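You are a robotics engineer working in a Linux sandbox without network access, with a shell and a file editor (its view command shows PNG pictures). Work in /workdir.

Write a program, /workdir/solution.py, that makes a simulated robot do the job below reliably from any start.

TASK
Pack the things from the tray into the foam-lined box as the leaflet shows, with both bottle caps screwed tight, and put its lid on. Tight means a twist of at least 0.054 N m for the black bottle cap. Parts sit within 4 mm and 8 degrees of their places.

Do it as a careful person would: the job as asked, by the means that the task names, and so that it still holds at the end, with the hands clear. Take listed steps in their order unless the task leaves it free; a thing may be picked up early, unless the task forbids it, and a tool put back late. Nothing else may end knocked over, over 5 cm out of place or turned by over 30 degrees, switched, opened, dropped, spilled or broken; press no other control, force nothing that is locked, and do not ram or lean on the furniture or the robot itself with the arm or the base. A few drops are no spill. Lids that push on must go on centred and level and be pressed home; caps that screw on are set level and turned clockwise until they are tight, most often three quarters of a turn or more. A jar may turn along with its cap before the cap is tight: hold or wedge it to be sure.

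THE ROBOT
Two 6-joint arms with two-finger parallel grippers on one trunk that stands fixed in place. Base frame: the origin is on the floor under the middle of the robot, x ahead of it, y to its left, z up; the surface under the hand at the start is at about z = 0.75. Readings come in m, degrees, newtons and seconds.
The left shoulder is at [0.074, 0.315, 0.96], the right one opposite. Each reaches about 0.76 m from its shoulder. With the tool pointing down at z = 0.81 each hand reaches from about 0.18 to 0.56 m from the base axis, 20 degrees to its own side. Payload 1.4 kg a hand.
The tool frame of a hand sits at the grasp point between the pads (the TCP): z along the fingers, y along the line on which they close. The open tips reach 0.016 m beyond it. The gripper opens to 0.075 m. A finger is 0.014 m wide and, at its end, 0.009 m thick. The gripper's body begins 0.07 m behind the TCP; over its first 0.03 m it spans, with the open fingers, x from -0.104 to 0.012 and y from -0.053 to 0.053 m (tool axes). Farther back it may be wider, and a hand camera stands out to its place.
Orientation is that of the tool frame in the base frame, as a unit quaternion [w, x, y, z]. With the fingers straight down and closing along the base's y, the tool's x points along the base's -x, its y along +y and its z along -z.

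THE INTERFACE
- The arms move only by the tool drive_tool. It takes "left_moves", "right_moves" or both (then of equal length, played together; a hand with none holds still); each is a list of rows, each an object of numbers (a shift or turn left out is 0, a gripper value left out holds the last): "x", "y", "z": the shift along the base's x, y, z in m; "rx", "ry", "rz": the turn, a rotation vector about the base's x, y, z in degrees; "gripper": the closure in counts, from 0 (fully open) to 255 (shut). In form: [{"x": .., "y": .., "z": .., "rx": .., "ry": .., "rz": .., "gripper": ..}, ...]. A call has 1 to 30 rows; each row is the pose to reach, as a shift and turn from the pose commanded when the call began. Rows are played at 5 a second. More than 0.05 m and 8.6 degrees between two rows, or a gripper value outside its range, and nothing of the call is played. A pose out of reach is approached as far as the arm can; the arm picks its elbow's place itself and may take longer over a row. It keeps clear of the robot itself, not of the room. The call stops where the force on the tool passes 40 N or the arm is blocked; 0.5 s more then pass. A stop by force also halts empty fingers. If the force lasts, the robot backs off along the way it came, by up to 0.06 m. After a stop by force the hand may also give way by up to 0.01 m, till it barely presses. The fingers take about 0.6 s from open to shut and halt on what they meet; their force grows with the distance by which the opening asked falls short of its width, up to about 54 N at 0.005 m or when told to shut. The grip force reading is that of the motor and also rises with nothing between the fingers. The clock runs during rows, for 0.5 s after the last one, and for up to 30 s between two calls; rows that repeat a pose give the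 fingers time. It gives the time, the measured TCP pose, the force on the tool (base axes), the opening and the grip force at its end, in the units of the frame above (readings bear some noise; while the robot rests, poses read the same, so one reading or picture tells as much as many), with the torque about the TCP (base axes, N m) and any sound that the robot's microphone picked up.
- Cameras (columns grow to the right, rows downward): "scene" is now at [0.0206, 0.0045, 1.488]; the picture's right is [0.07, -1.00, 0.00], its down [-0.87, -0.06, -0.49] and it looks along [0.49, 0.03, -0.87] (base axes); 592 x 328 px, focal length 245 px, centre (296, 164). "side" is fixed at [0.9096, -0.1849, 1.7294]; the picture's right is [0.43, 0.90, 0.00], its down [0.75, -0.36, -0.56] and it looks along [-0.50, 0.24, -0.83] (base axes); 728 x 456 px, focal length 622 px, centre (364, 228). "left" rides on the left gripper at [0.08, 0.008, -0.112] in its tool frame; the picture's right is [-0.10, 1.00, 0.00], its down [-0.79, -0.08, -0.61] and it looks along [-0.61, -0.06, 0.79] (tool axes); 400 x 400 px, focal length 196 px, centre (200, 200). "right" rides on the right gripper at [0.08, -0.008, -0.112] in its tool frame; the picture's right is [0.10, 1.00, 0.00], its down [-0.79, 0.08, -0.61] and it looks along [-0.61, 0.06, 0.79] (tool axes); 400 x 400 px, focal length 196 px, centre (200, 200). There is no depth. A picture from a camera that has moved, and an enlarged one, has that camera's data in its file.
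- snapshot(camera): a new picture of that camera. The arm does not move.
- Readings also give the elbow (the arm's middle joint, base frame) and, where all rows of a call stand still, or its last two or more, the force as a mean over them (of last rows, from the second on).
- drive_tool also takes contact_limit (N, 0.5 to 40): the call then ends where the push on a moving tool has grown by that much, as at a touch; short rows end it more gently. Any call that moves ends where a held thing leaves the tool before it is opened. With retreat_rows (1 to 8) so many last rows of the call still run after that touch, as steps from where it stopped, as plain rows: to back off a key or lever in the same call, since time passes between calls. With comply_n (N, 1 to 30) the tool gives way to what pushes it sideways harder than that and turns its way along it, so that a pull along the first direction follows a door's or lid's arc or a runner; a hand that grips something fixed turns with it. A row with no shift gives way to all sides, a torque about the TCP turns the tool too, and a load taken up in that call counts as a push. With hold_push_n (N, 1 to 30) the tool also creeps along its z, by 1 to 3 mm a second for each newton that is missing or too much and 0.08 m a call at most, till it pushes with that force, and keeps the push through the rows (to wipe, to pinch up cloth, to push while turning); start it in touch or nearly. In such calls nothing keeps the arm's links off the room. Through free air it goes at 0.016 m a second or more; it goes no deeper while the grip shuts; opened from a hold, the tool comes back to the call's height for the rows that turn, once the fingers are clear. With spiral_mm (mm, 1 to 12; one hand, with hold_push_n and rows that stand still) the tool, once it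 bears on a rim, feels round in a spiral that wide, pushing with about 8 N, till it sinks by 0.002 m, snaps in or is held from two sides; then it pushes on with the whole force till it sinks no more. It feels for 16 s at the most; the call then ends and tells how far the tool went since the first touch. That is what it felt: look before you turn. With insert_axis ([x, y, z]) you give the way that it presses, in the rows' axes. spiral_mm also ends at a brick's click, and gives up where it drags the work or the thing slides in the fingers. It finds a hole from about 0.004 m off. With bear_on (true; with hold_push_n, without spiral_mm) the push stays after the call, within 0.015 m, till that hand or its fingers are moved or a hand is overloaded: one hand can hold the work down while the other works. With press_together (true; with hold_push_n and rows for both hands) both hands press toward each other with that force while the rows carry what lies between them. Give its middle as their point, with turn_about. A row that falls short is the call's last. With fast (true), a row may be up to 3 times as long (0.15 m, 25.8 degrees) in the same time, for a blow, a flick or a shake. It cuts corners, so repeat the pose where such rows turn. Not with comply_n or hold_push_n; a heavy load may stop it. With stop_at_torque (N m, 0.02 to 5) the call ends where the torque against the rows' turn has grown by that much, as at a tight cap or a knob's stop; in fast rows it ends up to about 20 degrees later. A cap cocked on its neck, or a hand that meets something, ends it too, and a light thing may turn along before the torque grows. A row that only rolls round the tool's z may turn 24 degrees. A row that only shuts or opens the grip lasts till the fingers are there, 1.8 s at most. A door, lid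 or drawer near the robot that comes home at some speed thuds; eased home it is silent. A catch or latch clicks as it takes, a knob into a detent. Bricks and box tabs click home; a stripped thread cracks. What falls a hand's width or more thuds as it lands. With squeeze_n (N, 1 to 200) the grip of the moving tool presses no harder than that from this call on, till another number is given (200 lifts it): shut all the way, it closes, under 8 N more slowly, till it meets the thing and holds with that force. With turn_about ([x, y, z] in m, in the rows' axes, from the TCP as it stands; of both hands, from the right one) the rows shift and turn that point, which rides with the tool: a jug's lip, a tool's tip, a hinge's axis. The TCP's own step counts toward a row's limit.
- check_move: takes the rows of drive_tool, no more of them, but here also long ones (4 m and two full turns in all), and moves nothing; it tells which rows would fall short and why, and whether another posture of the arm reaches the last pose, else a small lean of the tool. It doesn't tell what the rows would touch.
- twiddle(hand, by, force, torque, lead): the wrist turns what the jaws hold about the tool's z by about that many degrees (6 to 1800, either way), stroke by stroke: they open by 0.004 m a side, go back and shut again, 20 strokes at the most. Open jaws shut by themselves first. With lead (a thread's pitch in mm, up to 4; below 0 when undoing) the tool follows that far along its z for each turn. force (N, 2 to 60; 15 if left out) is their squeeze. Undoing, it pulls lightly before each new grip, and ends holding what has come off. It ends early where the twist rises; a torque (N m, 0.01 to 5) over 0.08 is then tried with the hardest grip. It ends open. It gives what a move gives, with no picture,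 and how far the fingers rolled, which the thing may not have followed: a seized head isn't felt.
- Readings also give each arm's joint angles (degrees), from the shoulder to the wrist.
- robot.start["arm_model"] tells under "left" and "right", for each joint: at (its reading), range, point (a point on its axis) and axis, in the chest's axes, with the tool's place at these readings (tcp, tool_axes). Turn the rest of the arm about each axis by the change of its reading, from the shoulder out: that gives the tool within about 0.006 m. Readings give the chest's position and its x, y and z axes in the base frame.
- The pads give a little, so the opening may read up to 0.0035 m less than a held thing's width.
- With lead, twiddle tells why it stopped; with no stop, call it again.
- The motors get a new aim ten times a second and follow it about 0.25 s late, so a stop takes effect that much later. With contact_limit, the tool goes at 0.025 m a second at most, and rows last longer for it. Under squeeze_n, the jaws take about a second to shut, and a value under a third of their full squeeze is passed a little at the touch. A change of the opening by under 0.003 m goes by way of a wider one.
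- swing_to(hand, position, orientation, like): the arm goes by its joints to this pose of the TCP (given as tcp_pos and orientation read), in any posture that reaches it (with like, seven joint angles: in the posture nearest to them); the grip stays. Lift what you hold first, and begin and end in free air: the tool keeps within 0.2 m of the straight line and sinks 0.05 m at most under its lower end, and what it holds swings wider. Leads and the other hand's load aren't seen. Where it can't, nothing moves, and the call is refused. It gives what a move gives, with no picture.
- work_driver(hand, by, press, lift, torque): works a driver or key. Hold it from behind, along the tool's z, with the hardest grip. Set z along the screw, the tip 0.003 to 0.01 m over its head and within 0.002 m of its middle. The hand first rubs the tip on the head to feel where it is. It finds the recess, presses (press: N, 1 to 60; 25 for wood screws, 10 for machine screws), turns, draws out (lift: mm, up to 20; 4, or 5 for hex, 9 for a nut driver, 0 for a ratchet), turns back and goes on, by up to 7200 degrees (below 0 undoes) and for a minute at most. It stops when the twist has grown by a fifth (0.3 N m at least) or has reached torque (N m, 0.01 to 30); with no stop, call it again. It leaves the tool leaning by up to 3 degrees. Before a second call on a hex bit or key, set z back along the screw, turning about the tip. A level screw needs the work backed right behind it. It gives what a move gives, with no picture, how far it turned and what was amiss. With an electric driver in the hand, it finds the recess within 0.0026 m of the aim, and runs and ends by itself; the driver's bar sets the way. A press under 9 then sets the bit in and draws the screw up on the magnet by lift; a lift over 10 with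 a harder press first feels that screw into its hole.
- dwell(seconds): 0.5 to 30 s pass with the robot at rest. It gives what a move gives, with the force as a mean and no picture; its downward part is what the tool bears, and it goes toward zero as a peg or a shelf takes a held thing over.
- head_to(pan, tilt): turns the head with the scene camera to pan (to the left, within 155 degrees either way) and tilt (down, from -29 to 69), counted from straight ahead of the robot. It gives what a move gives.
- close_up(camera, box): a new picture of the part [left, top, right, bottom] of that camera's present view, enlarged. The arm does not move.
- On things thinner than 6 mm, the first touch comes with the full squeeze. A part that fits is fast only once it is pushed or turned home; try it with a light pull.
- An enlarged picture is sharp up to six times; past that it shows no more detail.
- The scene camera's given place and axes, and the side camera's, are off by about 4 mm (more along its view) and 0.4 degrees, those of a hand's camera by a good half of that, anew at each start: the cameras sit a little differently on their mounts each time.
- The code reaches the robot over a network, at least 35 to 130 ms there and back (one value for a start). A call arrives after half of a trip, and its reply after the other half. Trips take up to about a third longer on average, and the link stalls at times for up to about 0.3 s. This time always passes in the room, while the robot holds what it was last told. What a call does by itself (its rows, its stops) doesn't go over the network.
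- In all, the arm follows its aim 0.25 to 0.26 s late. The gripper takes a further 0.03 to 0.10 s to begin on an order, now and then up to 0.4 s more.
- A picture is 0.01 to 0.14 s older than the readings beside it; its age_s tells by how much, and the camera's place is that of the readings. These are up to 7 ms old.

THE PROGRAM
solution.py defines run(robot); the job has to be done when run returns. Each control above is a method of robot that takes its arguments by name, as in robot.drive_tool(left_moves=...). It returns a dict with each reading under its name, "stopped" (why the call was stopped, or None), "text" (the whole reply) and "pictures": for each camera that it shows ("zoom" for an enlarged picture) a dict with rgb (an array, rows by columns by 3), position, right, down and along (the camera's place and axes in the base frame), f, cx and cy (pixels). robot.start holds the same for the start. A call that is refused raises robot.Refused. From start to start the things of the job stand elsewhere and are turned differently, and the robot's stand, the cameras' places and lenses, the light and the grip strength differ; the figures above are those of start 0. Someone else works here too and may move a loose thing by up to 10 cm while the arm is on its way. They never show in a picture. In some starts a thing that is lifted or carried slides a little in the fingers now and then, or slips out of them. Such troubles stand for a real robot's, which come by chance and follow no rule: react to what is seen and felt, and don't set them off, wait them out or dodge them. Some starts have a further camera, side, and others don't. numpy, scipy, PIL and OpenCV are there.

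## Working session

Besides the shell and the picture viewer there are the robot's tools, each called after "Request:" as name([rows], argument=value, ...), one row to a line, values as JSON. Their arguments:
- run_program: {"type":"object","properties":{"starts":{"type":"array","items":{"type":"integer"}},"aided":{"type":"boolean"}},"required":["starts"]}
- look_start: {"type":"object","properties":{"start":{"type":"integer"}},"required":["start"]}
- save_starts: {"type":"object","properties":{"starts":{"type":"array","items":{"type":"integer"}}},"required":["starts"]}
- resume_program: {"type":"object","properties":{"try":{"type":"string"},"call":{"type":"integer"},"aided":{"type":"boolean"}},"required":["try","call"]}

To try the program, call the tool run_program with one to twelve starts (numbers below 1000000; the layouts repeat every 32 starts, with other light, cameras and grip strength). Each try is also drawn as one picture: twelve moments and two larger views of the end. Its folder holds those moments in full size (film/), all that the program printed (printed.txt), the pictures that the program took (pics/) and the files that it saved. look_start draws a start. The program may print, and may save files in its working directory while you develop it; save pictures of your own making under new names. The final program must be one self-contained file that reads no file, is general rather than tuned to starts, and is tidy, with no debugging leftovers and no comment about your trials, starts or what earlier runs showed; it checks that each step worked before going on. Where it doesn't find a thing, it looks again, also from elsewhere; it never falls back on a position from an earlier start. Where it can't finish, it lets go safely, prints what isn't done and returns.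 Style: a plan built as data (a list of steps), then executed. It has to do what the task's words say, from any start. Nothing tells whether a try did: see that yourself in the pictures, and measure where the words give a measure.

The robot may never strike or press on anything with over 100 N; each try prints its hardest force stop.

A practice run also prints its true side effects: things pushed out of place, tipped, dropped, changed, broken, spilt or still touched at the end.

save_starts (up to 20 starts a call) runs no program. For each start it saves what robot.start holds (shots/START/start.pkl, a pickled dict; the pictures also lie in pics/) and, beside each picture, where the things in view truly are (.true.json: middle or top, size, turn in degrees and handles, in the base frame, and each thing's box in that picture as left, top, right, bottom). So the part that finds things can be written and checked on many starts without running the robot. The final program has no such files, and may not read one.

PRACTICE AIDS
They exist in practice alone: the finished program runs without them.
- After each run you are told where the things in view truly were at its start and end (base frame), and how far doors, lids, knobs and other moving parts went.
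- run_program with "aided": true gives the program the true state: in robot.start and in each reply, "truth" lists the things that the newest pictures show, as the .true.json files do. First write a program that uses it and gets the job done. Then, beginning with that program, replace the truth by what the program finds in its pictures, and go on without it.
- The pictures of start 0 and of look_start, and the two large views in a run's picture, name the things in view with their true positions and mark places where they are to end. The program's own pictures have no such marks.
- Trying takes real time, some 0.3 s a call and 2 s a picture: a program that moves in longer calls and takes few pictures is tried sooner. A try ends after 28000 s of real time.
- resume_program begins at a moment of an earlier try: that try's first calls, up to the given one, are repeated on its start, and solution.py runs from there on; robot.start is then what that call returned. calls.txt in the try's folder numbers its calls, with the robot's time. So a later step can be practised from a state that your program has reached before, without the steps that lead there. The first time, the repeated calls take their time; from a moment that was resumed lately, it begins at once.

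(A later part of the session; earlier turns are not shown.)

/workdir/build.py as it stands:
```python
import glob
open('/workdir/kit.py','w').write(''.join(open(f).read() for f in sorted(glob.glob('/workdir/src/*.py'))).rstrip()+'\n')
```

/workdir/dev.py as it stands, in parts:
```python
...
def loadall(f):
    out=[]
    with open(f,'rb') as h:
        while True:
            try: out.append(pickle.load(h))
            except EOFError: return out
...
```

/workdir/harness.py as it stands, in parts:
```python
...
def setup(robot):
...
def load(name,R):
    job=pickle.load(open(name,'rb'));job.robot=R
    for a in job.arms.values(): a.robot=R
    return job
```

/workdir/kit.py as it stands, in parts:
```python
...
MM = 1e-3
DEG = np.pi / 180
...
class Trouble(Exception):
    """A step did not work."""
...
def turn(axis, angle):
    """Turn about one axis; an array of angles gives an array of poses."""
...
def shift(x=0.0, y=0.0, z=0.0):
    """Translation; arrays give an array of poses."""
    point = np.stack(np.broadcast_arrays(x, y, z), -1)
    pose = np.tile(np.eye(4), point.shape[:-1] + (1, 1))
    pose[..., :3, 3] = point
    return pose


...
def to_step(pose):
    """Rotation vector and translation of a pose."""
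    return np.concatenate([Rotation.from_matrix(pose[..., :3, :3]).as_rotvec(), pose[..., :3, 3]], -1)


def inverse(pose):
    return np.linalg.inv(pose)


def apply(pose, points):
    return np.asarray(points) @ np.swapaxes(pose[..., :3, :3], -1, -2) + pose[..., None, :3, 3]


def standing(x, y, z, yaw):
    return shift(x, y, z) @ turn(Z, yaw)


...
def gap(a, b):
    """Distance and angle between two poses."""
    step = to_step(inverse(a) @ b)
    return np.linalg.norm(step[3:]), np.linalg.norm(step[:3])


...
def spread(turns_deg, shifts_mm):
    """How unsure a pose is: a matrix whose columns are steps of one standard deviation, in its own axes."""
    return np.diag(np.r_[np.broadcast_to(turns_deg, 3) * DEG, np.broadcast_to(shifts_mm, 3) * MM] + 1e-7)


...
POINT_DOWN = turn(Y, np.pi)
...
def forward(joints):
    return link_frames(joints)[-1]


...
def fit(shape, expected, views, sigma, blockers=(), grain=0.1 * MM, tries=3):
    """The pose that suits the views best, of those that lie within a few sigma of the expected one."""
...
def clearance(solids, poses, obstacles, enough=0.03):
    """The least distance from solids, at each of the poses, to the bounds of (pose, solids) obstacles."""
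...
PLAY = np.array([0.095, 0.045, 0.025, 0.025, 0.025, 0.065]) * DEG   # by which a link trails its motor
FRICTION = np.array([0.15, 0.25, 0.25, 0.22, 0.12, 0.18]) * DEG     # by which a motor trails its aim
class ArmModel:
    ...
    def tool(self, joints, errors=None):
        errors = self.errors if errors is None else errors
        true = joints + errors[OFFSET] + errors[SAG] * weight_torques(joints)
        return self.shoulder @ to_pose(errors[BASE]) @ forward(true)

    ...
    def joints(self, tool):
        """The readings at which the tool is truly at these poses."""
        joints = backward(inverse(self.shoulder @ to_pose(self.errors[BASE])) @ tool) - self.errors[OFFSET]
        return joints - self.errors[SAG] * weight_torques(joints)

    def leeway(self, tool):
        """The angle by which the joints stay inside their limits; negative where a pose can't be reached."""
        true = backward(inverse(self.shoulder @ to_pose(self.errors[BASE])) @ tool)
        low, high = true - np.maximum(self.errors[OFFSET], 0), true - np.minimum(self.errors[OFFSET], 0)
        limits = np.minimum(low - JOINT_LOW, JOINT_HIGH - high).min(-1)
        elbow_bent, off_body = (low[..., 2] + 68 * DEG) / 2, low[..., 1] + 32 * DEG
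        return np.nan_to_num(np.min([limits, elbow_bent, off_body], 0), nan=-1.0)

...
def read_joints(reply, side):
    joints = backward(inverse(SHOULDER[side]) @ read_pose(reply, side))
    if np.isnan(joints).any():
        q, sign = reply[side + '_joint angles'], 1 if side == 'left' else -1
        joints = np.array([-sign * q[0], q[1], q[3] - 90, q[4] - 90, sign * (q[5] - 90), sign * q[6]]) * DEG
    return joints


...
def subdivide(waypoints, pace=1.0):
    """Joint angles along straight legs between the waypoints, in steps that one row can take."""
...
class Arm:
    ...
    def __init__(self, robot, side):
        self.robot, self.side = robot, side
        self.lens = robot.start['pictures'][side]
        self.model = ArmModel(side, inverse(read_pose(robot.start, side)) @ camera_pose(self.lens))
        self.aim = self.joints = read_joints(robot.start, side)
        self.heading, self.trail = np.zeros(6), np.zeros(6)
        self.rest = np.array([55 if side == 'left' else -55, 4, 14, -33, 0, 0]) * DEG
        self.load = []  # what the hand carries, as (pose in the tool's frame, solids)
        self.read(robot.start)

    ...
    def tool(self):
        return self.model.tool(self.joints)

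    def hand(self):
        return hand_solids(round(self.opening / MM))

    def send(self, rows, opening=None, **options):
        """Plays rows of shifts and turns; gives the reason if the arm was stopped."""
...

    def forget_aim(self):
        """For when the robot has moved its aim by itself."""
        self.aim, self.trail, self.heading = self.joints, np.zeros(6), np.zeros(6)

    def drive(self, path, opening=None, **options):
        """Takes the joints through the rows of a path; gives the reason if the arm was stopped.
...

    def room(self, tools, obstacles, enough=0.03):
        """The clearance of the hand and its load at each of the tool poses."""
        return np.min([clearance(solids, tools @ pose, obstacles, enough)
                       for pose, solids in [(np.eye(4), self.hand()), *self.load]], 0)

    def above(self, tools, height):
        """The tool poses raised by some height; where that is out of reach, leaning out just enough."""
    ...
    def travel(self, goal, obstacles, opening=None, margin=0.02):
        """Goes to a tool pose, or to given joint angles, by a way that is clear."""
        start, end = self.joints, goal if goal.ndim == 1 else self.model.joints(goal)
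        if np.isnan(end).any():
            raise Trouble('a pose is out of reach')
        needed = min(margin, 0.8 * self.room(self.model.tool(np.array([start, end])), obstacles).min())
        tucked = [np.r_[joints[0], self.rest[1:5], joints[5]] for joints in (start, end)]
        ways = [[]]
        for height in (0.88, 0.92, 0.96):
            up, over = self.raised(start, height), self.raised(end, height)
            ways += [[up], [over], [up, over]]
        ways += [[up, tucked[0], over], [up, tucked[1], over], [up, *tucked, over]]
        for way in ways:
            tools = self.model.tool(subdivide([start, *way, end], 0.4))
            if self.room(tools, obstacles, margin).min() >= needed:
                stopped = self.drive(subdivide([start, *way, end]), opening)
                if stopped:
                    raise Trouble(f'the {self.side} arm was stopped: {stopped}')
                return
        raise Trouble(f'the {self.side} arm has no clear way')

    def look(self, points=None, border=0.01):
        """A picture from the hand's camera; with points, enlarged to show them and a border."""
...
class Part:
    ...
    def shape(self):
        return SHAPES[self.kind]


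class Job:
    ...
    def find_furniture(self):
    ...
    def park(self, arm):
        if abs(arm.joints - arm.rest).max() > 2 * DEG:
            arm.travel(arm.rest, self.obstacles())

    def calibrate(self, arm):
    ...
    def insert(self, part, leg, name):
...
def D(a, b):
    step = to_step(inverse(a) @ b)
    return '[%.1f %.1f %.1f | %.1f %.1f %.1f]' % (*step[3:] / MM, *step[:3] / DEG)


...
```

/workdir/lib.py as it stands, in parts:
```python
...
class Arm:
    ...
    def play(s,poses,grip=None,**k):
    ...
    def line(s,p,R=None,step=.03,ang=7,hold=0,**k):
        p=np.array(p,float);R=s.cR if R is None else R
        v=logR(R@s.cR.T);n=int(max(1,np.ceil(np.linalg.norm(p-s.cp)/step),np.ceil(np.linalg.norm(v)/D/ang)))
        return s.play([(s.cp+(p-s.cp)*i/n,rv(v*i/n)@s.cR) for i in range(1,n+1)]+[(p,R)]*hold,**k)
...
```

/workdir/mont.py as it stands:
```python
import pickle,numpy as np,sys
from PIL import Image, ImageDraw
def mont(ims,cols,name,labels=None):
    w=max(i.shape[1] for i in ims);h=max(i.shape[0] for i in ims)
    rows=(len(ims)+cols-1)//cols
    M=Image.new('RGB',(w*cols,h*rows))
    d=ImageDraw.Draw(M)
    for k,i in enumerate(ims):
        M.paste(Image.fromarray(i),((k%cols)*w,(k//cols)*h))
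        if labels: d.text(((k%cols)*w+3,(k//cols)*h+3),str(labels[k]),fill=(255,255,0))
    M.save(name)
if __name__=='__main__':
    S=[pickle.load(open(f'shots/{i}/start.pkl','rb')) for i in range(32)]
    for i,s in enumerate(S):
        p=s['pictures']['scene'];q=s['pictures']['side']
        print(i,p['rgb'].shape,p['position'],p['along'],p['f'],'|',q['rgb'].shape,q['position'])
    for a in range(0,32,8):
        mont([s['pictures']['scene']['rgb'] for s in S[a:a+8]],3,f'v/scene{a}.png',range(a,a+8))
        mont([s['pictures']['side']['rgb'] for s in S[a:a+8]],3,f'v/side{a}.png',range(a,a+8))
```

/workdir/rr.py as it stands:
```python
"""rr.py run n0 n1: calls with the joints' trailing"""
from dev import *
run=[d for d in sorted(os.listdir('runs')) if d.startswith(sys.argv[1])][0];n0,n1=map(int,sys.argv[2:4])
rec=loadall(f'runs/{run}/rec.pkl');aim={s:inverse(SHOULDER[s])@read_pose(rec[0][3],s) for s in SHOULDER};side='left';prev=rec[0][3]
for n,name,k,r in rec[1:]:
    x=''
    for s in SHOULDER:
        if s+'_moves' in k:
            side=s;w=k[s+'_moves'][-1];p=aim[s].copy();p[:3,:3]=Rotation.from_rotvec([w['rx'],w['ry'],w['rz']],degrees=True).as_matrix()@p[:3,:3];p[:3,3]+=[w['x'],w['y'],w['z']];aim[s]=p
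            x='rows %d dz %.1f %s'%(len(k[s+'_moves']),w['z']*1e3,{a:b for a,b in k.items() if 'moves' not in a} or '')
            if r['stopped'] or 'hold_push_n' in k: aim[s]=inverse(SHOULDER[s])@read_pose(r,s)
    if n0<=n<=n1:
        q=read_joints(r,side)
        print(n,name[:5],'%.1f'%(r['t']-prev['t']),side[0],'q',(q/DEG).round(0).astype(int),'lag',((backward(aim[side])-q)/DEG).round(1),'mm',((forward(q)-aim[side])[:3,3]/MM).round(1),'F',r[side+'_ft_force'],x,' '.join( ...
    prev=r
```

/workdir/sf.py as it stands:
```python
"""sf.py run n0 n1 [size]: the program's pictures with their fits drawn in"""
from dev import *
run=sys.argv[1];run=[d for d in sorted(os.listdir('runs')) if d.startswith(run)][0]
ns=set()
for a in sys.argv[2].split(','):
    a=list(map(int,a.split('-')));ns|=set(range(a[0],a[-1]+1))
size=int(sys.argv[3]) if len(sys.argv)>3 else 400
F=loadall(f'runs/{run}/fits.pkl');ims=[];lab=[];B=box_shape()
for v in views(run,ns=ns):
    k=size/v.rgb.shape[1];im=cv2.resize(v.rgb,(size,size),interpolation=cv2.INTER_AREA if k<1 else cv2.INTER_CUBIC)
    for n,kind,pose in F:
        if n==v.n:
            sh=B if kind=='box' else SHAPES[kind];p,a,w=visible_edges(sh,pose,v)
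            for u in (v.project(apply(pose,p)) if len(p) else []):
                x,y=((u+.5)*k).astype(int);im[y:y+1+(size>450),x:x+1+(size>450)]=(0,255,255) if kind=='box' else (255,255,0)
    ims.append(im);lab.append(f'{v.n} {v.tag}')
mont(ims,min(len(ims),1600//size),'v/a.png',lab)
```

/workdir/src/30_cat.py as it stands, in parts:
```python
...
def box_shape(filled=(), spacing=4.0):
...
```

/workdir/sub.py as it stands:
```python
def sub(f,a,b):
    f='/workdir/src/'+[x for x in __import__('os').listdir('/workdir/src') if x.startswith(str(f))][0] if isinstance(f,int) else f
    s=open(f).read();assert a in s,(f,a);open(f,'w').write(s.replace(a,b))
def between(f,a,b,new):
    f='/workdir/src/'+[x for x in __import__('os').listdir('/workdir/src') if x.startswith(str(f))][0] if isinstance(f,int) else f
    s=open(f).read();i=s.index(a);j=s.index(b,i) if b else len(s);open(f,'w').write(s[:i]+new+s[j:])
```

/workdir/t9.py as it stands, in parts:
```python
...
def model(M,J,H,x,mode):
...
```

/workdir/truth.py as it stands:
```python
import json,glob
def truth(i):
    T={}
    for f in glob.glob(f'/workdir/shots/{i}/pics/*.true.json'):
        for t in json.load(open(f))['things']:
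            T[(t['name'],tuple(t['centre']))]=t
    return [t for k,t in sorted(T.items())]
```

View /workdir/runs/012_start17/film.png

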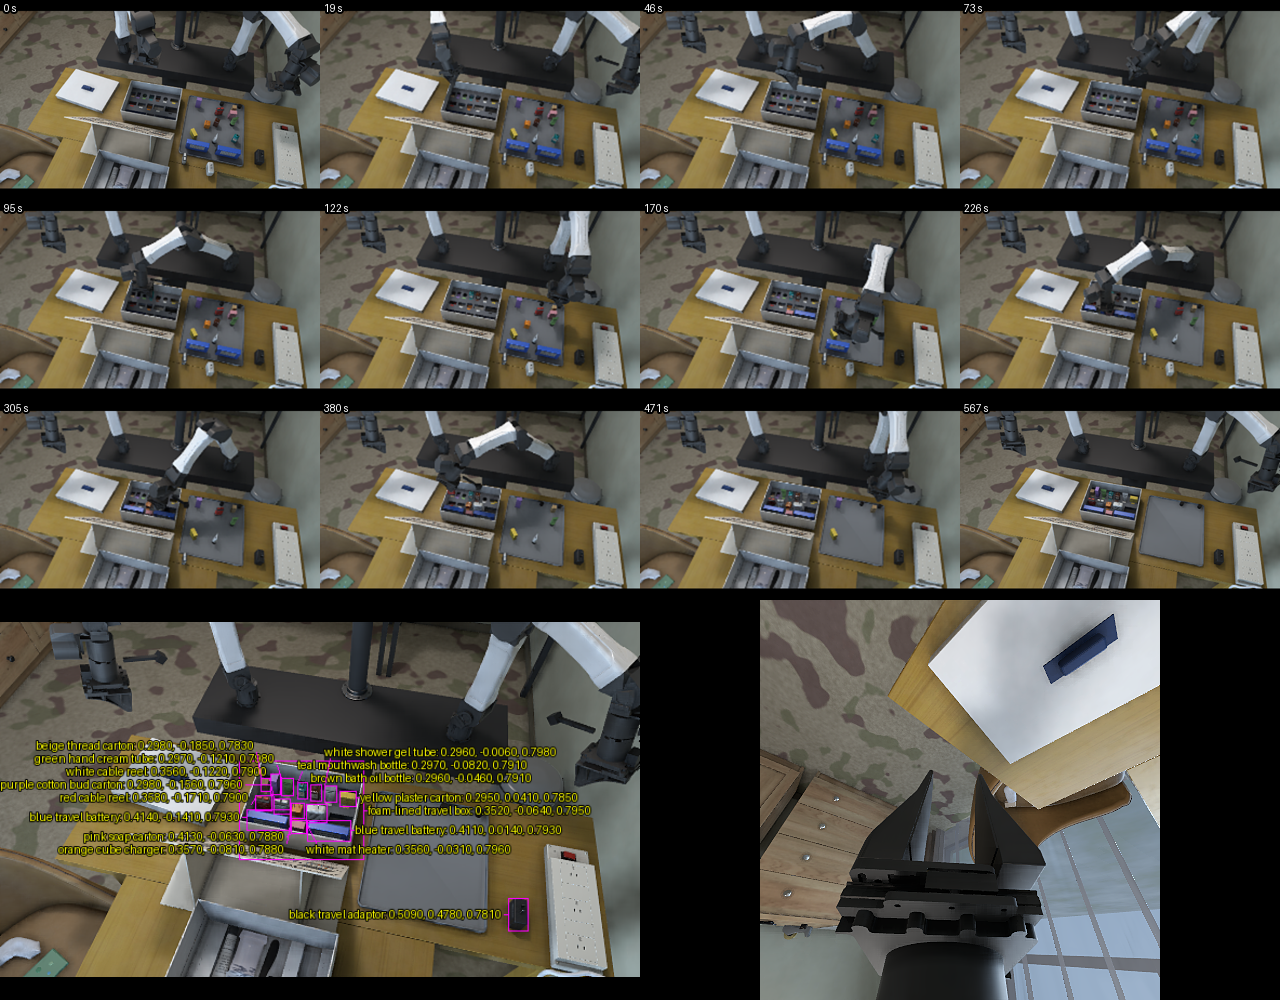

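```bash
cd /workdir; sed -i "s/^    x=''$/    x=''\n    if 't' not in r: continue/" rr.py; python rr.py 012 90 100;python rr.py 012 128 140; python rr.py 012 157 160; python rr.py 012 169 186;  python rr.py 012 194 199; python rr.py 012 310 317
```

```text
90 drive 1.6 l q [ 10   4  29 -28 -14 -95] lag [-0.  -0.1 -0.7  0.4 -0.2 -0.1] mm [-2.5  0.2 -3.4] F [0.3, 0.4, -1.6] rows 5 dz 93.2  
92 drive 3.4 l q [-45  60 -61  -7 -11 -44] lag [-0.1  1.7 -2.8  0.9  0.4  0.2] mm [-2.5  1.8  2.6] F [-3.0, 3.1, -1.4] rows 13 dz 11.0  
94 drive 1.6 l q [-45  57 -40 -24 -10 -43] lag [ 0.2  0.8 -0.9  0.   0.2  0.1] mm [-3.1  0.2  2.4] F [-0.9, 0.7, 0.2] rows 4 dz -67.2  
96 drive 1.0 l q [-45  59 -40 -25 -11 -44] lag [ 0.2  0.1  0.1 -0.7 -0.1 -0.1] mm [-2.8  0.9  1.5] F [-1.1, 1.2, -0.6] rows 1 dz -9.6  
98 drive 1.0 l q [-45  58 -39 -27 -10 -44] lag [ 0.3 -0.3 -0.4  0.  -0.2 -0.3] mm [-3.4  0.5 -4.6] F [-0.7, 1.0, -0.5] rows 1 dz 5.3  
100 drive 1.8 l q [-45  58 -35 -31 -11 -44] lag [ 0.1  0.5 -0.2 -0.2  0.1 -0.1] mm [-1.4 -0.4  3.2] F [0.1, -0.2, 0.3] rows 4 dz -25.3 {'contact_limit': 10} 
128 drive 2.2 l q [ -7  53 -24 -30 -29 -82] lag [-0.1  0.7 -0.7  0.5 -0.1  0.1] mm [0.3 0.8 2.4] F [1.0, 0.5, -0.4] rows 2 dz -36.8 {'contact_limit': 12} 
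129 drive 1.2 l q [ -7  53 -24 -30 -29 -82] lag [-0.1  0.6 -0.6  0.5 -0.1  0.1] mm [0.5 0.7 2.2] F [-0.1, 0.5, 0.6] rows 1 dz 0.0 {'squeeze_n': 30} 
130 drive 1.6 l q [ -7  51 -39 -11 -29 -82] lag [ 0.1 -0.2 -2.2  0.8 -0.5  0.1] mm [ -5.6   1.5 -11.6] F [-3.6, -0.2, -3.8] rows 5 dz 93.3  
132 drive 5.1 l q [-47  58 -55 -24 -19 -37] lag [ 0.3  0.9 -3.1  0.2 -0.5 -0.2] mm [-6.5  5.6 -7.9] F [1.4, -1.7, -1.6] rows 21 dz 14.6  
134 drive 1.4 l q [-47  60 -46 -34 -20 -38] lag [ 0.3 -0.5 -1.2 -0.9 -0.5 -0.1] mm [ -7.5   5.9 -12.2] F [-1.2, 0.7, -2.6] rows 3 dz -57.5  
136 drive 1.0 l q [-47  61 -45 -36 -20 -38] lag [ 0.3 -0.9 -0.3 -1.3 -0.8  0.3] mm [ -5.8   5.5 -11.2] F [3.9, -3.3, -2.7] rows 1 dz -6.8  
138 drive 1.0 l q [-47  60 -44 -37 -20 -38] lag [-0.2 -0.5 -1.4 -0.9 -0.6  0.2] mm [ -4.3  10.1 -14. ] F [-3.1, 4.1, -2.5] rows 1 dz 3.5  
140 drive 2.1 l q [-47  61 -40 -42 -20 -37] lag [-0.2  0.1 -0.6 -0.9 -0.5 -0.1] mm [-2.1  6.4 -3.8] F [-1.8, 1.5, 0.4] rows 5 dz -31.7 {'contact_limit': 10} 
158 drive 1.0 l q [-47  68 -54 -10   0  48] lag [-0.1  0.4 -0.3  0.2 -0.1 -0.3] mm [ 1.1 -0.2  1.8] F [1.5, -1.9, 0.5] rows 1 dz -5.1  
160 drive 1.6 l q [-48  67 -52 -13   0  48] lag [-0.   1.   1.5 -1.9  0.2  0.3] mm [ 0.9 -1.2 15.3] F [0.6, 0.2, 7.0] rows 4 dz -20.5 {'contact_limit': 10} 
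169 drive 5.7 l q [ -5  54 -34 -44  10  14] lag [ 0.2 -0.1 -4.8  3.6  0.  -1.7] mm [ -6.1  -2.8 -23.7] F [0.3, 0.0, 1.1] rows 22 dz -22.6  
171 drive 1.2 l q [ -6  58 -29 -53   9  14] lag [ 0.4 -1.7 -2.1  2.1 -0.4 -2. ] mm [ -6.4  -3.9 -24.4] F [0.4, 0.5, -0.3] rows 2 dz -59.5  
173 drive 1.9 l q [ -5  61 -27 -58   9  14] lag [ 0.7 -2.2 -1.1  1.6 -0.3 -2. ] mm [ -6.3  -7.1 -24.2] F [-0.8, -0.1, 0.0] rows 1 dz -28.4 {'contact_limit': 12} 
174 drive 1.2 l q [ -5  61 -27 -59   9  13] lag [ 0.7 -2.3 -1.3  1.9 -0.2 -1.9] mm [ -6.4  -6.8 -25.9] F [-2.1, 0.4, -0.5] rows 1 dz 0.0 {'squeeze_n': 30} 
175 drive 1.6 l q [ -5  55 -33 -46   8  14] lag [ 0.5 -1.3 -5.5  4.   0.1 -1.5] mm [-10.5  -5.  -37.5] F [-0.5, 0.7, -1.3] rows 5 dz 79.4  
177 drive 6.2 l q [-44  31   5 -53 -18 -41] lag [ 1.5 -2.2 -2.7  4.1 -2.2 -1.9] mm [ -6.2  -2.5 -26.8] F [0.9, 0.9, 0.0] rows 27 dz 8.5  
179 drive 1.2 l q [-44  37   9 -64 -19 -41] lag [ 1.7 -3.  -1.2  3.7 -2.3 -2.2] mm [ -6.5  -4.7 -25.1] F [-1.8, 0.5, -0.1] rows 2 dz -59.9  
181 drive 1.0 l q [-44  38   8 -64 -19 -41] lag [ 1.7 -2.9 -0.4  2.4 -2.1 -2.1] mm [ -6.8  -4.8 -21.7] F [-0.3, 1.3, 3.4] rows 1 dz -5.3  
183 drive 0.9 l q [-44  38   8 -64 -19 -41] lag [ 1.8 -2.6  0.1  1.7 -2.1 -2.1] mm [ -6.4  -5.6 -17.6] F [-1.8, 1.5, 6.7] rows 1 dz -4.4  
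185 drive 1.6 l q [-44  38   8 -64 -19 -41] lag [0. 0. 0. 0. 0. 0.] mm [0. 0. 0.] F [-0.4, 0.6, -0.5] rows 3 dz -27.7 {'contact_limit': 10} stopped in row 2 (left hand): the force on the tool changed by as much as was asked; the commanded pose now li
186 drive 17.6 l q [-43  37  11 -68 -20 -41] lag [0. 0. 0. 0. 0. 0.] mm [ 0. -0. -0.] F [-2.4, 2.6, 8.7] rows 1 dz 0.0 {'hold_push_n': 8, 'spiral_mm': 4, 'insert_axis': [0, 0, -1]} the left tool went since the first touch: [0.0003, 0.0002, -0.0001]
194 drive 4.2 l q [ 24  62 -54 -14  -4 -24] lag [ -3.4 -13.1  18.1 -12.5  -0.3   2.7] mm [-11.   29.7 -27.5] F [-4.9, -1.0, -0.4] rows 15 dz 3.8  
196 drive 1.2 l q [ 24  62 -45 -22  -4 -23] lag [ -3.9  -9.6  17.9 -14.4  -0.4   2.9] mm [-10.4  34.8  -0.2] F [0.9, 0.0, 10.5] rows 2 dz -65.0  
198 drive 2.5 l q [ 24  61 -43 -24  -4 -23] lag [0. 0. 0. 0. 0. 0.] mm [ 0.  0. -0.] F [1.2, 0.7, 0.1] rows 2 dz -35.2 {'contact_limit': 12} stopped in row 2 (left hand): the force on the tool changed by as much as was asked; the commanded pose now li
199 drive 2.2 l q [ 24  60 -42 -24  -4 -23] lag [ 0.1  0.4 -0.5  0.5  0.  -0.1] mm [ 0.8 -0.3  1.1] F [0.7, 0.4, 2.4] rows 1 dz 0.0 {'squeeze_n': 30} 
310 drive 3.7 l q [ 55   4  14 -33   0   0] lag [ 0.8  0.9 -0.4  0.4 -0.6 -0.3] mm [ 2.2 -1.6  2.9] F [-0.6, -1.4, -0.9] rows 13 dz 75.0  
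311 drive 5.4 r q [ 61  52 -40 -13   0 -78] lag [-0.  -0.1  0.   0.   0.2  0.1] mm [ 0.6  0.  -0.4] F [-2.8, -4.9, -0.8] rows 24 dz -70.5  
313 drive 1.5 r q [ 62  52 -29 -25   0 -78] lag [-0.2  0.7 -0.3  0.2  0.5  0.2] mm [-0.1  0.8  3.5] F [-1.4, -3.6, 0.6] rows 3 dz -56.3  
315 drive 2.2 r q [ 62  55 -28 -28   0 -77] lag [-0.1  1.1  1.6 -2.2  0.2  0.4] mm [ 0.6  2.4 15.6] F [-0.7, -0.3, 7.1] rows 2 dz -35.5 {'contact_limit': 12} 
316 drive 1.2 r q [ 62  55 -27 -30   1 -77] lag [-0.2  1.4  1.  -0.6 -0.2  0.3] mm [ 1.6  6.9 15.6] F [-0.2, -0.3, 3.6] rows 1 dz 0.0 {'squeeze_n': 30} 
317 drive 1.6 r q [ 61  53 -42 -13   1 -77] lag [-0.2  0.5 -1.4  1.2  0.4  0.3] mm [-0.6  0.1 -2.5] F [-0.1, -0.2, -1.1] rows 5 dz 96.7  
```

```bash
cd /workdir; python sf.py 012 155,159,168,309,312,314,318,326; sed -n '120,400p' runs/012_start17/log.txt | grep -E "^\[(30[0-9]|31[0-9]|33[0-9]|26[0-9]|27[0-5]|29[0-5]) " | cut -c1-150
```

```text
[261 426s 33c]  hold 0.81 67 [-0.2 -0.2 0.3 | -0.1 0.2 -0.0]
[263 429s 33c]  hold 0.87 70 [0.1 0.2 -0.1 | 0.1 -0.0 -0.0]
[263 429s 33c]  box 0.95 246 [-2.0 -2.5 0.0 | 0.1 0.0 -0.3] part [5.3 6.0 94.4 | 0.0 -0.1 0.5]
[265 431s 34c]  hold 0.81 66 [-0.1 -0.2 0.0 | -0.1 0.0 -0.0]
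[265 431s 34c]  box 0.92 89 [-1.7 2.0 -0.1 | -0.0 0.0 -0.2] part [3.1 -0.3 30.6 | 0.0 -0.3 0.0]
[267 432s 34c]  hold 0.76 68 [0.1 -0.0 -0.1 | 0.0 -0.0 0.0]
[267 432s 34c]  box 0.94 69 [-0.4 0.5 0.3 | -0.0 0.0 -0.1] part [3.8 0.6 19.0 | 0.4 -0.8 0.1]
[269 433s 34c]  hold 0.66 69 [0.0 0.1 -0.0 | 0.0 0.0 -0.0]
[269 433s 34c]  box 0.94 71 [-0.1 0.1 -0.9 | 0.0 0.1 -0.1] part [2.7 1.2 18.9 | 0.4 -0.3 0.2]
[270 435s 34c]  in stopped in row 4 (left hand): the force on the tool changed by as much as was asked; the commanded pose now lies on the row's line,
[271 439s 34c]  spiral [-5.9 -0.7 8.3 | -0.3 1.5 -0.1] [0.8 1.3 0.1] ['the left tool went since the first touch: [0.0007, -0.0039, -0.0107]', 'stopped
[272 440s 34c]  in None [-5.2 -0.9 7.4 | -0.3 1.3 -0.1] [0.  0.2 1.3]
[275 443s 34c]  sight 0.74 71 [-0.1 -0.0 0.1 | 0.9 0.1 0.2]
[275 443s 34c] white tube left final slant 15 [ 1.553  0.    43.796] [ 0. -1.  0.]
[291 460s 35c]  hold 0.81 62 [-0.0 0.0 -0.0 | 0.0 0.0 -0.0]
[291 460s 35c]  box 0.95 85 [-0.4 -0.5 -0.2 | -0.0 0.0 -0.1] part [-0.5 0.4 20.4 | 0.1 0.1 0.0]
[292 462s 35c]  in None [-0.2 0.9 5.1 | 0.2 -0.1 0.1] [-1.5  0.6  3.4]
[295 465s 35c]  sight 0.77 70 [-0.0 -0.7 -0.0 | 1.1 -0.3 0.8]
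[295 465s 38c] thread left rest slant 15 [ 1.553  0.    35.796] [ 0. -1.  0.]
[300 475s 38c]  down None [-0.1 -1.3 0.3 | -0.1 -0.3 -0.2] [1.2 0.3 1.1]
[301 476s 38c]  grip 0.0188 0.02 [-1.0 -2.9 2.2 | 0.5 -0.1 -0.2] [-0.9 -0.3  0. ]
[303 478s 38c]  hold 0.88 62 [-0.3 0.0 -0.3 | 0.5 -0.4 -0.1]
[306 483s 38c]  set down stopped in row 3 (left hand): the force on the tool changed by as much as was asked; the commanded pose now lies on the row's
[309 486s 38c]  sight 0.9 82 [4.4 -0.9 -1.6 | -0.1 0.0 -0.2]
[309 486s 39c] thread right final slant 0 [ 0.  0. 45.] [ 0. -1.  0.]
[312 495s 39c]  sight 0.91 84 [0.1 -0.2 0.4 | 0.0 0.1 -0.1]
[314 496s 39c]  sight 0.84 84 [0.8 -1.5 0.4 | -0.1 -0.1 0.3]
[315 499s 39c]  down None [0.8 1.5 -12.7 | -0.1 0.2 -0.1] [-0.7 -0.3  7.1]
[316 500s 39c]  grip 0.0187 0.02 [0.8 5.8 -11.8 | -1.4 0.3 -0.2] [-0.2 -0.3  3.6]
[318 502s 39c]  hold 0.83 66 [0.7 2.9 -0.4 | 2.7 0.3 0.8]
[330 514s 39c]  sight 0.71 26 [-2.0 -0.6 1.0 | 0.3 -1.4 -0.1]
[330 514s 40c] cotton buds right final slant 0 [ 0.  0. 62.] [ 0. -1.  0.]
[332 517s 40c]  sight 0.78 116 [1.5 -0.4 -0.8 | 0.1 0.1 -0.7]
[334 518s 40c]  sight 0.8 114 [-0.6 0.9 -0.5 | 0.0 0.1 0.1]
[335 521s 40c]  down None [-0.1 2.2 5.4 | -0.6 -0.2 0.2] [-2.1 -5.5 -0.3]
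[336 522s 40c]  grip 0.0245 0.026000000000000002 [-0.4 2.0 5.9 | -0.6 -0.2 0.1] [-2.3 -6.4  0.1]
[338 524s 40c]  hold 0.64 89 [-1.6 -0.1 -0.7 | -0.1 0.5 -0.0]
```

View /workdir/v/a.png

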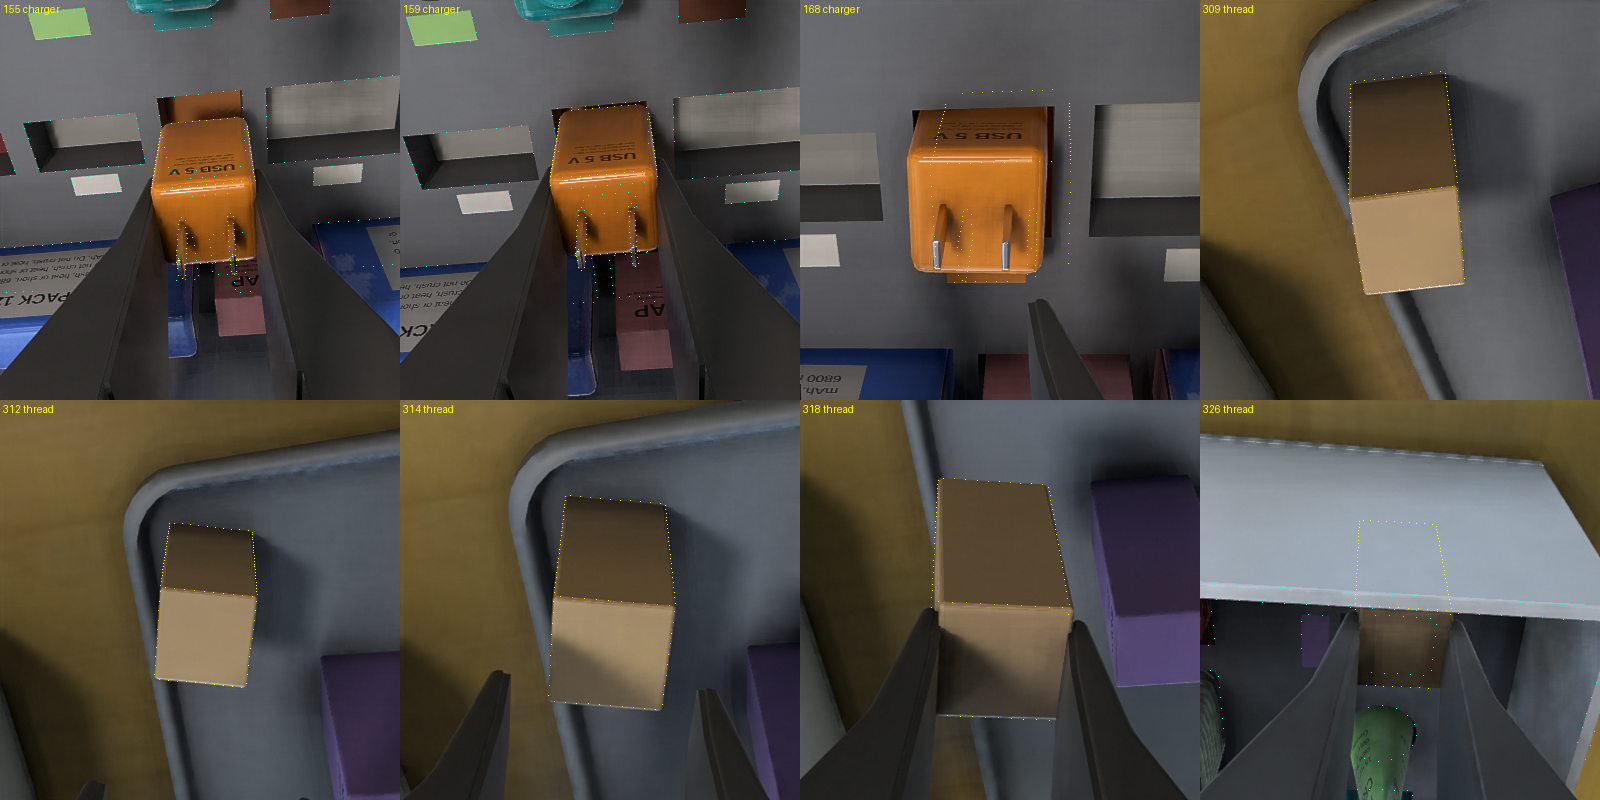

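```bash
cd /workdir; ls runs/012_start17/job*; cat > t16.py <<'E'
from dev import *
rec={n:r for n,_,_,r in loadall('runs/012_start17/rec.pkl')}
F=loadall('runs/012_start17/fits.pkl')
for jn,n,side,kind in ((143,160,'left','charger'),(143,162,'left','charger'),(295,315,'right','thread'),(275,292,'left','white tube'),(330,335,'right','cotton buds')):
    job=pickle.load(open(f'runs/012_start17/job{jn}.pkl','rb'));a=job.arms[side];a.joints=read_joints(rec[n],side);a.opening=rec[n][side+'_opening'];t=a.tool
    print(kind,n,'opening',a.opening,(a.joints/DEG).round())
    for p in job.parts+[None]:
        o=[(p.pose,p.shape.solids)] if p else [(job.box,job.box_shape.solids[:4])]
        c=np.array([clearance([s],t,o)[0] for s in a.hand()])/MM
        if c.min()<10 and (p is None or p.kind!=kind): print('  ',p and p.kind,c.round(1),(apply(inverse(t)@p.pose,p.shape.corners[1::2])/MM).round().tolist() if p else '')
E
python t16.py; sed -n 1,60p src/30_cat.py | grep -n "levels" 
```

```text
runs/012_start17/job103.pkl
runs/012_start17/job123.pkl
runs/012_start17/job143.pkl
runs/012_start17/job168.pkl
runs/012_start17/job193.pkl
runs/012_start17/job213.pkl
runs/012_start17/job233.pkl
runs/012_start17/job253.pkl
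runs/012_start17/job275.pkl
runs/012_start17/job295.pkl
runs/012_start17/job330.pkl
runs/012_start17/job350.pkl
runs/012_start17/job371.pkl
runs/012_start17/job43.pkl
runs/012_start17/job63.pkl
runs/012_start17/job83.pkl
charger 160 opening 0.0256 [-48.  67. -52. -13.  -0.  48.]
   battery [13.   5.9 21.6 20.1 30.  30.  30.  30. ] [[-47.0, -7.0, -16.0], [-70.0, -7.0, -16.0], [-47.0, -110.0, -16.0], [-70.0, -110.0, -16.0]]
charger 162 opening 0.0256 [-48.  68. -53. -12.   0.  48.]
   battery [13.1  5.1 20.1 18.6 30.  30.  30.  30. ] [[-47.0, -5.0, -17.0], [-70.0, -5.0, -17.0], [-48.0, -108.0, -17.0], [-71.0, -108.0, -18.0]]
thread 315 opening 0.0275 [ 62.  55. -28. -28.   0. -77.]
   cotton buds [30.  30.   5.8  4.4 30.  30.  30.  30. ] [[-18.0, 29.0, -15.0], [-13.0, 54.0, -15.0], [-36.0, 32.0, -16.0], [-31.0, 58.0, -15.0]]
white tube 292 opening 0.0176 [-51.  33.  12. -54.  -9. -37.]
   brown bottle [ 4.3  5.   4.2  4.9 30.  30.  30.  30. ] [[-53.0, 11.0, -3.0], [-53.0, -13.0, -3.0], [-30.0, 10.0, -9.0], [-30.0, -14.0, -9.0]]
   None [23.6 13.1 30.  30.   9.7 29.  30.  30. ] 
cotton buds 335 opening 0.0336 [ 69.  63. -44. -20.   0. 104.]
```

```bash
cd /workdir; cat runs/012_start17/pics/067_zoom.json; python - <<'E'
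from sub import *
between(55,"    def forget_aim(self):","    def room(self",'''    def drive(self, path, opening=None, gain=0.7, **options):
        """Takes the joints through the rows of a path; gives the reason if the arm was stopped.

        Each aim is set ahead by the joints' friction and play. By the gain, what is still missed goes into later aims.
        """
        if np.isnan(path).any():
            raise Trouble(f'the {self.side} arm cannot reach that far')
        for first in range(0, len(path), 30):
            part, headings = np.array(path[first:first + 30]), [self.heading]
            for step in np.diff([self.joints, *part], axis=0):
                headings.append(np.clip(headings[-1] + step / (0.12 * DEG), -1, 1))
            aims = part + (FRICTION + PLAY) * headings[1:]
            before, poses = forward(self.aim), forward(aims)
            turns = to_step(poses @ inverse(before))[:, :3] / DEG
            stopped = self.send(np.c_[poses[:, :3, 3] - before[:3, 3], turns], opening, **options)
            if stopped:
                self.aim, self.heading = self.joints, np.zeros(6)
                return stopped
            self.aim, self.heading = aims[-1] + gain * (self.joints - part[-1]), headings[-1]
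        return None

    def settle(self, tool, tolerance):
        """Corrects the arm until the tool is at a pose; tells whether it got there."""
        for _ in range(4):
            distance, angle = gap(self.tool, tool)
            if distance + 0.05 * angle < tolerance:
                return True
            self.drive(subdivide([self.joints, self.model.joints(tool)]))
        return gap(self.tool, tool)[0] < 2 * tolerance

    def grip(self, opening, squeeze=200):
        self.send([np.zeros(6)], opening, squeeze_n=squeeze)

    def column(self, tool, height, step=0.02, **options):
        """Goes straight up or down to some height above a tool pose, and at once onto that line."""
        now = self.tool[2, 3] - tool[2, 3]
        heights = np.linspace(now, height, int(abs(height - now) / step) + 2)[1:]
        path = self.model.joints(self.above(tool, np.r_[heights, height]))
        return self.drive(subdivide([self.joints, *path]), **options)

''')
sub(55,"self.heading, self.trail = np.zeros(6), np.zeros(6)","self.heading = np.zeros(6)")
sub(55,"self.drive(subdivide([start, *way, end]), opening)","self.drive(subdivide([start, *way, end, end]), opening)")
E
python build.py; cat > solution.py <<'E'
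import sys;sys.path.insert(0,'/workdir')
from harness import *
def run(robot):
    R,LOG=setup(robot);job=Job(R);L,A=job.arms['left'],job.arms['right']
    T=robot.start['truth']
    job.find_furniture();b=T[0];job.box=standing(*b['centre'][:2],.75,b['yaw']*DEG)
    job.park(L);R.tag='cal';job.calibrate(A);D=[]
    # hand inside the empty box, the right end wall (box x=+135) as the edge; box x points to base -y
    def probe(tag,roll,d,op,lowest):
        t=job.box@shift(.135-d,0,.09)@turn(Z,roll*DEG)@POINT_DOWN
        if A.model.leeway(t)<2*DEG: LOG('far',tag,d);return
        A.travel(shift(z=.03)@t,job.fixed,opening=op);A.settle(shift(z=.03)@t,.0007)
        v=A.look();f=fit(job.box_shape,job.box,[v],spread(.3,2));
        if f.support>.6: job.box=f.pose
        t=job.box@shift(.135-d,0,.09)@turn(Z,roll*DEG)@POINT_DOWN
        A.column(t,lowest[0]);A.settle(shift(z=lowest[0])@t,.0007)
        for z in np.arange(lowest[0]-.003,lowest[1],-.003):
            A.drive([A.model.joints(shift(z=z)@t)],gain=0);p=(inverse(job.box)@A.tool)[:3,3]
            D.append((tag,d,z,.135-p[0],p[2]-.09,A.opening,A.force))
            if np.hypot(.135-d-p[0],p[2]-.09-z)>.008: break
        A.column(A.tool,.03-(p[2]-.09))
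        pickle.dump(D,open('D.pkl','wb'))
    for d,z0 in ((.012,.02),(.022,.012),(.032,.002),(.042,-.004),(.052,-.012),(.062,-.02)): probe('back',0,d,.02,(z0,-.042))
    for d,z0 in ((.005,.02),(.008,.016),(.011,.01),(.014,.003),(.018,-.004),(.022,-.01),(.026,-.015)): probe('side',90,d+.01,.02,(z0,-.042))
    for d,z0 in ((.007,.02),(.010,.015),(.013,.0)): probe('front',180,d,.02,(z0,-.042))
E
```

```text
{"position": [0.302, 0.0068, 1.0204], "right": [0.9963, -0.0845, 0.018], "down": [-0.0781, -0.7904, 0.6076], "along": [-0.0371, -0.6067, -0.794], "f": 463.2, "cx": 205.9, "cy": 272.2, "age_s": 0.052}
```

Request:
run_program(starts=[17], aided=true)

```text
start 17: the program ran to its end; ended at 287 s after 312 calls; force stops 0; side effects: none; picture: runs/013_start17/film.png
truly, at the start (base frame, m): foam-lined travel box middle [0.351, -0.06, 0.795], turned -89.0 degrees; brown bath oil bottle middle [0.377, 0.274, 0.785], turned 164.0 degrees; teal mouthwash bottle middle [0.444, 0.368, 0.785], turned 69.0 degrees; blue travel battery middle [0.523, 0.335, 0.787], turned -90.0 degrees; blue travel battery middle [0.523, 0.195, 0.787], turned -90.0 degrees; pink soap carton middle [0.316, 0.348, 0.782], turned 95.0 degrees; black travel adaptor middle [0.51, 0.481, 0.781], turned -1.0 degrees; white mat heater middle [0.615, 0.265, 0.786], turned -170.0 degrees; orange cube charger middle [0.395, 0.23, 0.782], turned -90.0 degrees; white cable reel middle [0.595, 0.147, 0.78], turned -174.0 degrees; red cable reel middle [0.31, 0.282, 0.784], turned 107.0 degrees; white shower gel tube middle [0.472, 0.275, 0.792], turned 176.0 degrees; green hand cream tube middle [0.357, 0.355, 0.792], turned 107.0 degrees; yellow plaster carton middle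 [0.465, 0.171, 0.779], turned -147.0 degrees; purple cotton bud carton middle [0.286, 0.171, 0.79], turned -4.0 degrees; beige thread carton middle [0.275, 0.355, 0.777], turned 95.0 degrees
truly, at the end (base frame, m): foam-lined travel box middle [0.351, -0.061, 0.795], turned -89.0 degrees; brown bath oil bottle middle [0.377, 0.274, 0.785], turned 164.0 degrees; teal mouthwash bottle middle [0.444, 0.368, 0.785], turned 69.0 degrees; blue travel battery middle [0.523, 0.335, 0.787], turned -90.0 degrees; blue travel battery middle [0.523, 0.195, 0.787], turned -90.0 degrees; pink soap carton middle [0.316, 0.348, 0.782], turned 95.0 degrees; black travel adaptor middle [0.51, 0.481, 0.781], turned -1.0 degrees; white mat heater middle [0.615, 0.265, 0.786], turned -170.0 degrees; orange cube charger middle [0.395, 0.23, 0.782], turned -90.0 degrees; white cable reel middle [0.595, 0.147, 0.78], turned -174.0 degrees; red cable reel middle [0.31, 0.282, 0.784], turned 107.0 degrees; white shower gel tube middle [0.472, 0.275, 0.792], turned 176.0 degrees; green hand cream tube middle [0.357, 0.355, 0.792], turned 107.0 degrees; yellow plaster carton middle [0.465, 0.171, 0.779], turned -147.0 degrees; purple cotton bud carton middle [0.286, 0.171, 0.79], turned -4.0 degrees; beige thread carton middle [0.275, 0.355, 0.777], turned 95.0 degrees
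```

```bash
cd /workdir; cat runs/013_start17/log.txt; python -c "
from dev import *
D=pickle.load(open('runs/013_start17/D.pkl','rb'))
for k,g in itertools.groupby(D,lambda r:r[:2]):
    g=list(g);print(k,g[0][5]);print('   ',' '.join('%.0f:(%.1f,%.1f|%.0f)'%(r[2]*1e3,r[3]*1e3,r[4]*1e3,np.linalg.norm(r[6])) for r in g[-9:]))
"
```

```text
[22 36s 10c] cal right [0.4 0.9 0.7 0.6 0.6 0.2 0.4 0.4 0.3 0.7]
('back', 0.012) 0.0202
    17:(12.9,16.1|2) 14:(13.5,11.7|2) 11:(12.6,9.9|2) 8:(12.4,7.7|1) 5:(12.0,5.0|3) 2:(12.0,4.6|5) -1:(11.7,4.2|7) -4:(12.2,3.8|10) -7:(12.2,3.9|11)
('back', 0.022) 0.0201
    9:(22.6,10.5|0) 6:(22.1,6.2|1) 3:(22.0,4.6|3) 0:(22.1,4.5|5) -3:(22.1,4.2|6) -6:(22.0,4.1|9)
('back', 0.032) 0.0201
    -1:(32.5,-0.7|2) -4:(32.0,-3.7|1) -7:(31.9,-6.5|1) -10:(32.1,-9.1|1) -13:(32.2,-12.0|0) -16:(32.2,-13.3|4) -19:(32.2,-13.6|5) -22:(32.4,-14.4|8) -25:(32.4,-14.4|9)
('back', 0.042) 0.0201
    -7:(42.2,-6.8|0) -10:(41.8,-11.3|1) -13:(42.2,-12.6|4) -16:(42.5,-12.9|5) -19:(42.5,-13.2|8) -22:(42.5,-13.4|10)
('back', 0.052) 0.0202
    -15:(51.9,-15.3|1) -18:(51.9,-18.2|1) -21:(51.7,-21.3|2) -24:(52.0,-23.8|1) -27:(52.1,-26.8|1) -30:(51.7,-31.0|1) -33:(52.7,-32.4|0) -36:(52.5,-33.2|4) -39:(52.2,-33.7|7)
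('back', 0.062) 0.0197
    -23:(62.0,-23.3|1) -26:(61.9,-26.5|1) -29:(62.2,-29.5|1) -32:(61.8,-32.1|1) -35:(61.7,-33.6|2) -38:(61.6,-33.7|4) -41:(61.4,-34.0|8)
('side', 0.015) 0.0198
    17:(15.2,16.7|1) 14:(15.2,16.0|5) 11:(15.3,15.9|6) 8:(15.7,15.7|7) 5:(15.6,14.9|9)
('side', 0.018000000000000002) 0.0198
    13:(18.1,16.2|6) 10:(18.1,6.9|0) 7:(18.6,4.8|2) 4:(18.4,4.8|2) 1:(18.1,4.2|5) -2:(18.6,3.9|6) -5:(18.6,3.6|9)
('side', 0.020999999999999998) 0.0198
    4:(21.3,4.0|1) 1:(21.3,0.4|0) -2:(21.2,-2.8|1) -5:(20.8,-5.7|1) -8:(20.6,-9.2|2) -11:(21.1,-10.6|2) -14:(21.2,-10.7|4) -17:(21.1,-10.9|4) -20:(21.2,-11.2|6)
('side', 0.024) 0.0198
    0:(23.8,1.2|1) -3:(23.1,-2.8|1) -6:(23.1,-5.4|0) -9:(23.2,-9.4|2) -12:(23.1,-10.6|3) -15:(23.1,-11.0|3) -18:(23.1,-11.2|6) -21:(23.1,-11.3|7)
('side', 0.027999999999999997) 0.0198
    -7:(27.7,-5.8|1) -10:(28.0,-9.7|2) -13:(28.2,-12.2|0) -16:(28.5,-13.1|2) -19:(28.6,-13.4|4) -22:(28.3,-13.9|5)
('side', 0.032) 0.0198
    -16:(32.3,-16.5|1) -19:(32.3,-19.6|1) -22:(32.3,-21.9|1) -25:(32.2,-24.0|1) -28:(32.1,-27.8|1) -31:(31.8,-31.1|1) -34:(32.0,-32.8|2) -37:(32.0,-33.1|3) -40:(32.4,-33.6|7)
('side', 0.036) 0.0198
    -18:(35.3,-19.0|2) -21:(35.9,-20.7|1) -24:(36.0,-24.0|1) -27:(35.8,-26.3|1) -30:(35.9,-29.3|1) -33:(35.7,-32.1|1) -36:(35.8,-35.6|0) -39:(35.8,-39.5|1) -42:(35.9,-42.6|2)
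('front', 0.007) 0.0198
    17:(7.5,17.7|2) 14:(7.3,14.7|1) 11:(7.5,11.4|1) 8:(7.7,8.3|1) 5:(7.8,5.5|1) 2:(7.9,4.7|4) -1:(7.9,4.5|6) -4:(7.7,3.9|7) -7:(7.7,3.8|8)
('front', 0.01) 0.0198
    -15:(10.1,-14.9|1) -18:(10.4,-18.5|1) -21:(9.6,-21.8|2) -24:(9.8,-24.5|2) -27:(9.7,-26.7|1) -30:(10.5,-29.1|1) -33:(9.8,-31.9|2) -36:(9.7,-35.3|1) -39:(9.2,-38.3|2)
('front', 0.013) 0.0198
    -15:(13.0,-15.1|1) -18:(13.0,-18.4|1) -21:(13.2,-20.4|1) -24:(13.3,-23.6|1) -27:(13.4,-26.9|1) -30:(13.2,-29.5|1) -33:(13.4,-32.5|2) -36:(13.4,-36.2|1) -39:(13.4,-39.5|2)
```

```bash
cd /workdir; cat > solution.py <<'E'
import sys;sys.path.insert(0,'/workdir')
from harness import *
def run(robot):
    R,LOG=setup(robot);job=Job(R);L,A=job.arms['left'],job.arms['right']
    T=robot.start['truth']
    job.find_furniture();b=T[0];job.box=standing(*b['centre'][:2],.75,b['yaw']*DEG)
    job.park(L);R.tag='cal';job.calibrate(A);D=[]
    def refit():
        t=job.box@shift(0.06,0,.13)@turn(Z,90*DEG)@POINT_DOWN
        A.travel(t,job.fixed,opening=.02);A.settle(t,.001);v=A.look();f=fit(job.box_shape,job.box,[v],spread((.3,.3,1),(4,4,1)));LOG(f.support,kit.D(job.box,f.pose))
        if f.support>.6: job.box=f.pose
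    def probe(tag,roll,z,d0,d1,out):
        edge=job.box@(shift(0.03,-.098,.09)@turn(Z,np.pi/2) if out else shift(.135,0,.09))
        at=lambda d,z: edge@shift(-d,0,z)@turn(Z,roll*DEG)@POINT_DOWN
        if min(A.model.leeway(at(d0,z)),A.model.leeway(at(d0,.04)))<2*DEG: LOG('far',tag,z);return
        A.travel(at(d0,.04),job.fixed,opening=.02);A.settle(at(d0,.04),.0007)
        A.column(at(d0,0),z);A.settle(at(d0,z),.0007)
        for d in np.arange(d0-.0015,d1,-.0015):
            A.drive([A.model.joints(at(d,z))],gain=0);p=(inverse(edge)@A.tool)[:3,3]
            D.append((tag,z,d,-p[0],p[2],A.opening,A.force))
            if -p[0]-d>.005: break
        A.drive(subdivide([A.joints,A.model.joints(at(d0,z))]));A.column(at(d0,0),.04)
        pickle.dump(D,open('D.pkl','wb'));refit()
    for z,d0,d1 in ((.010,.014,.002),(-.003,.036,.016),(-.0118,.038,.018),(-.022,.056,.038),(-.038,.085,.056)): probe('back',0,z,d0,d1,0)
    for z,d0,d1 in ((-.003,.027,.014),(-.0118,.032,.018),(-.022,.036,.022),(-.038,.04,.026)): probe('side',90,z,d0,d1,0)
    for z,d0,d1 in ((-.052,.112,.066),(-.064,.112,.07)): probe('back',0,z,d0,d1,1)
    for z,d0,d1 in ((-.052,.06,.026),(-.064,.06,.026)): probe('side',-90,z,d0,d1,1)
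E
```

```text
(no output)
```

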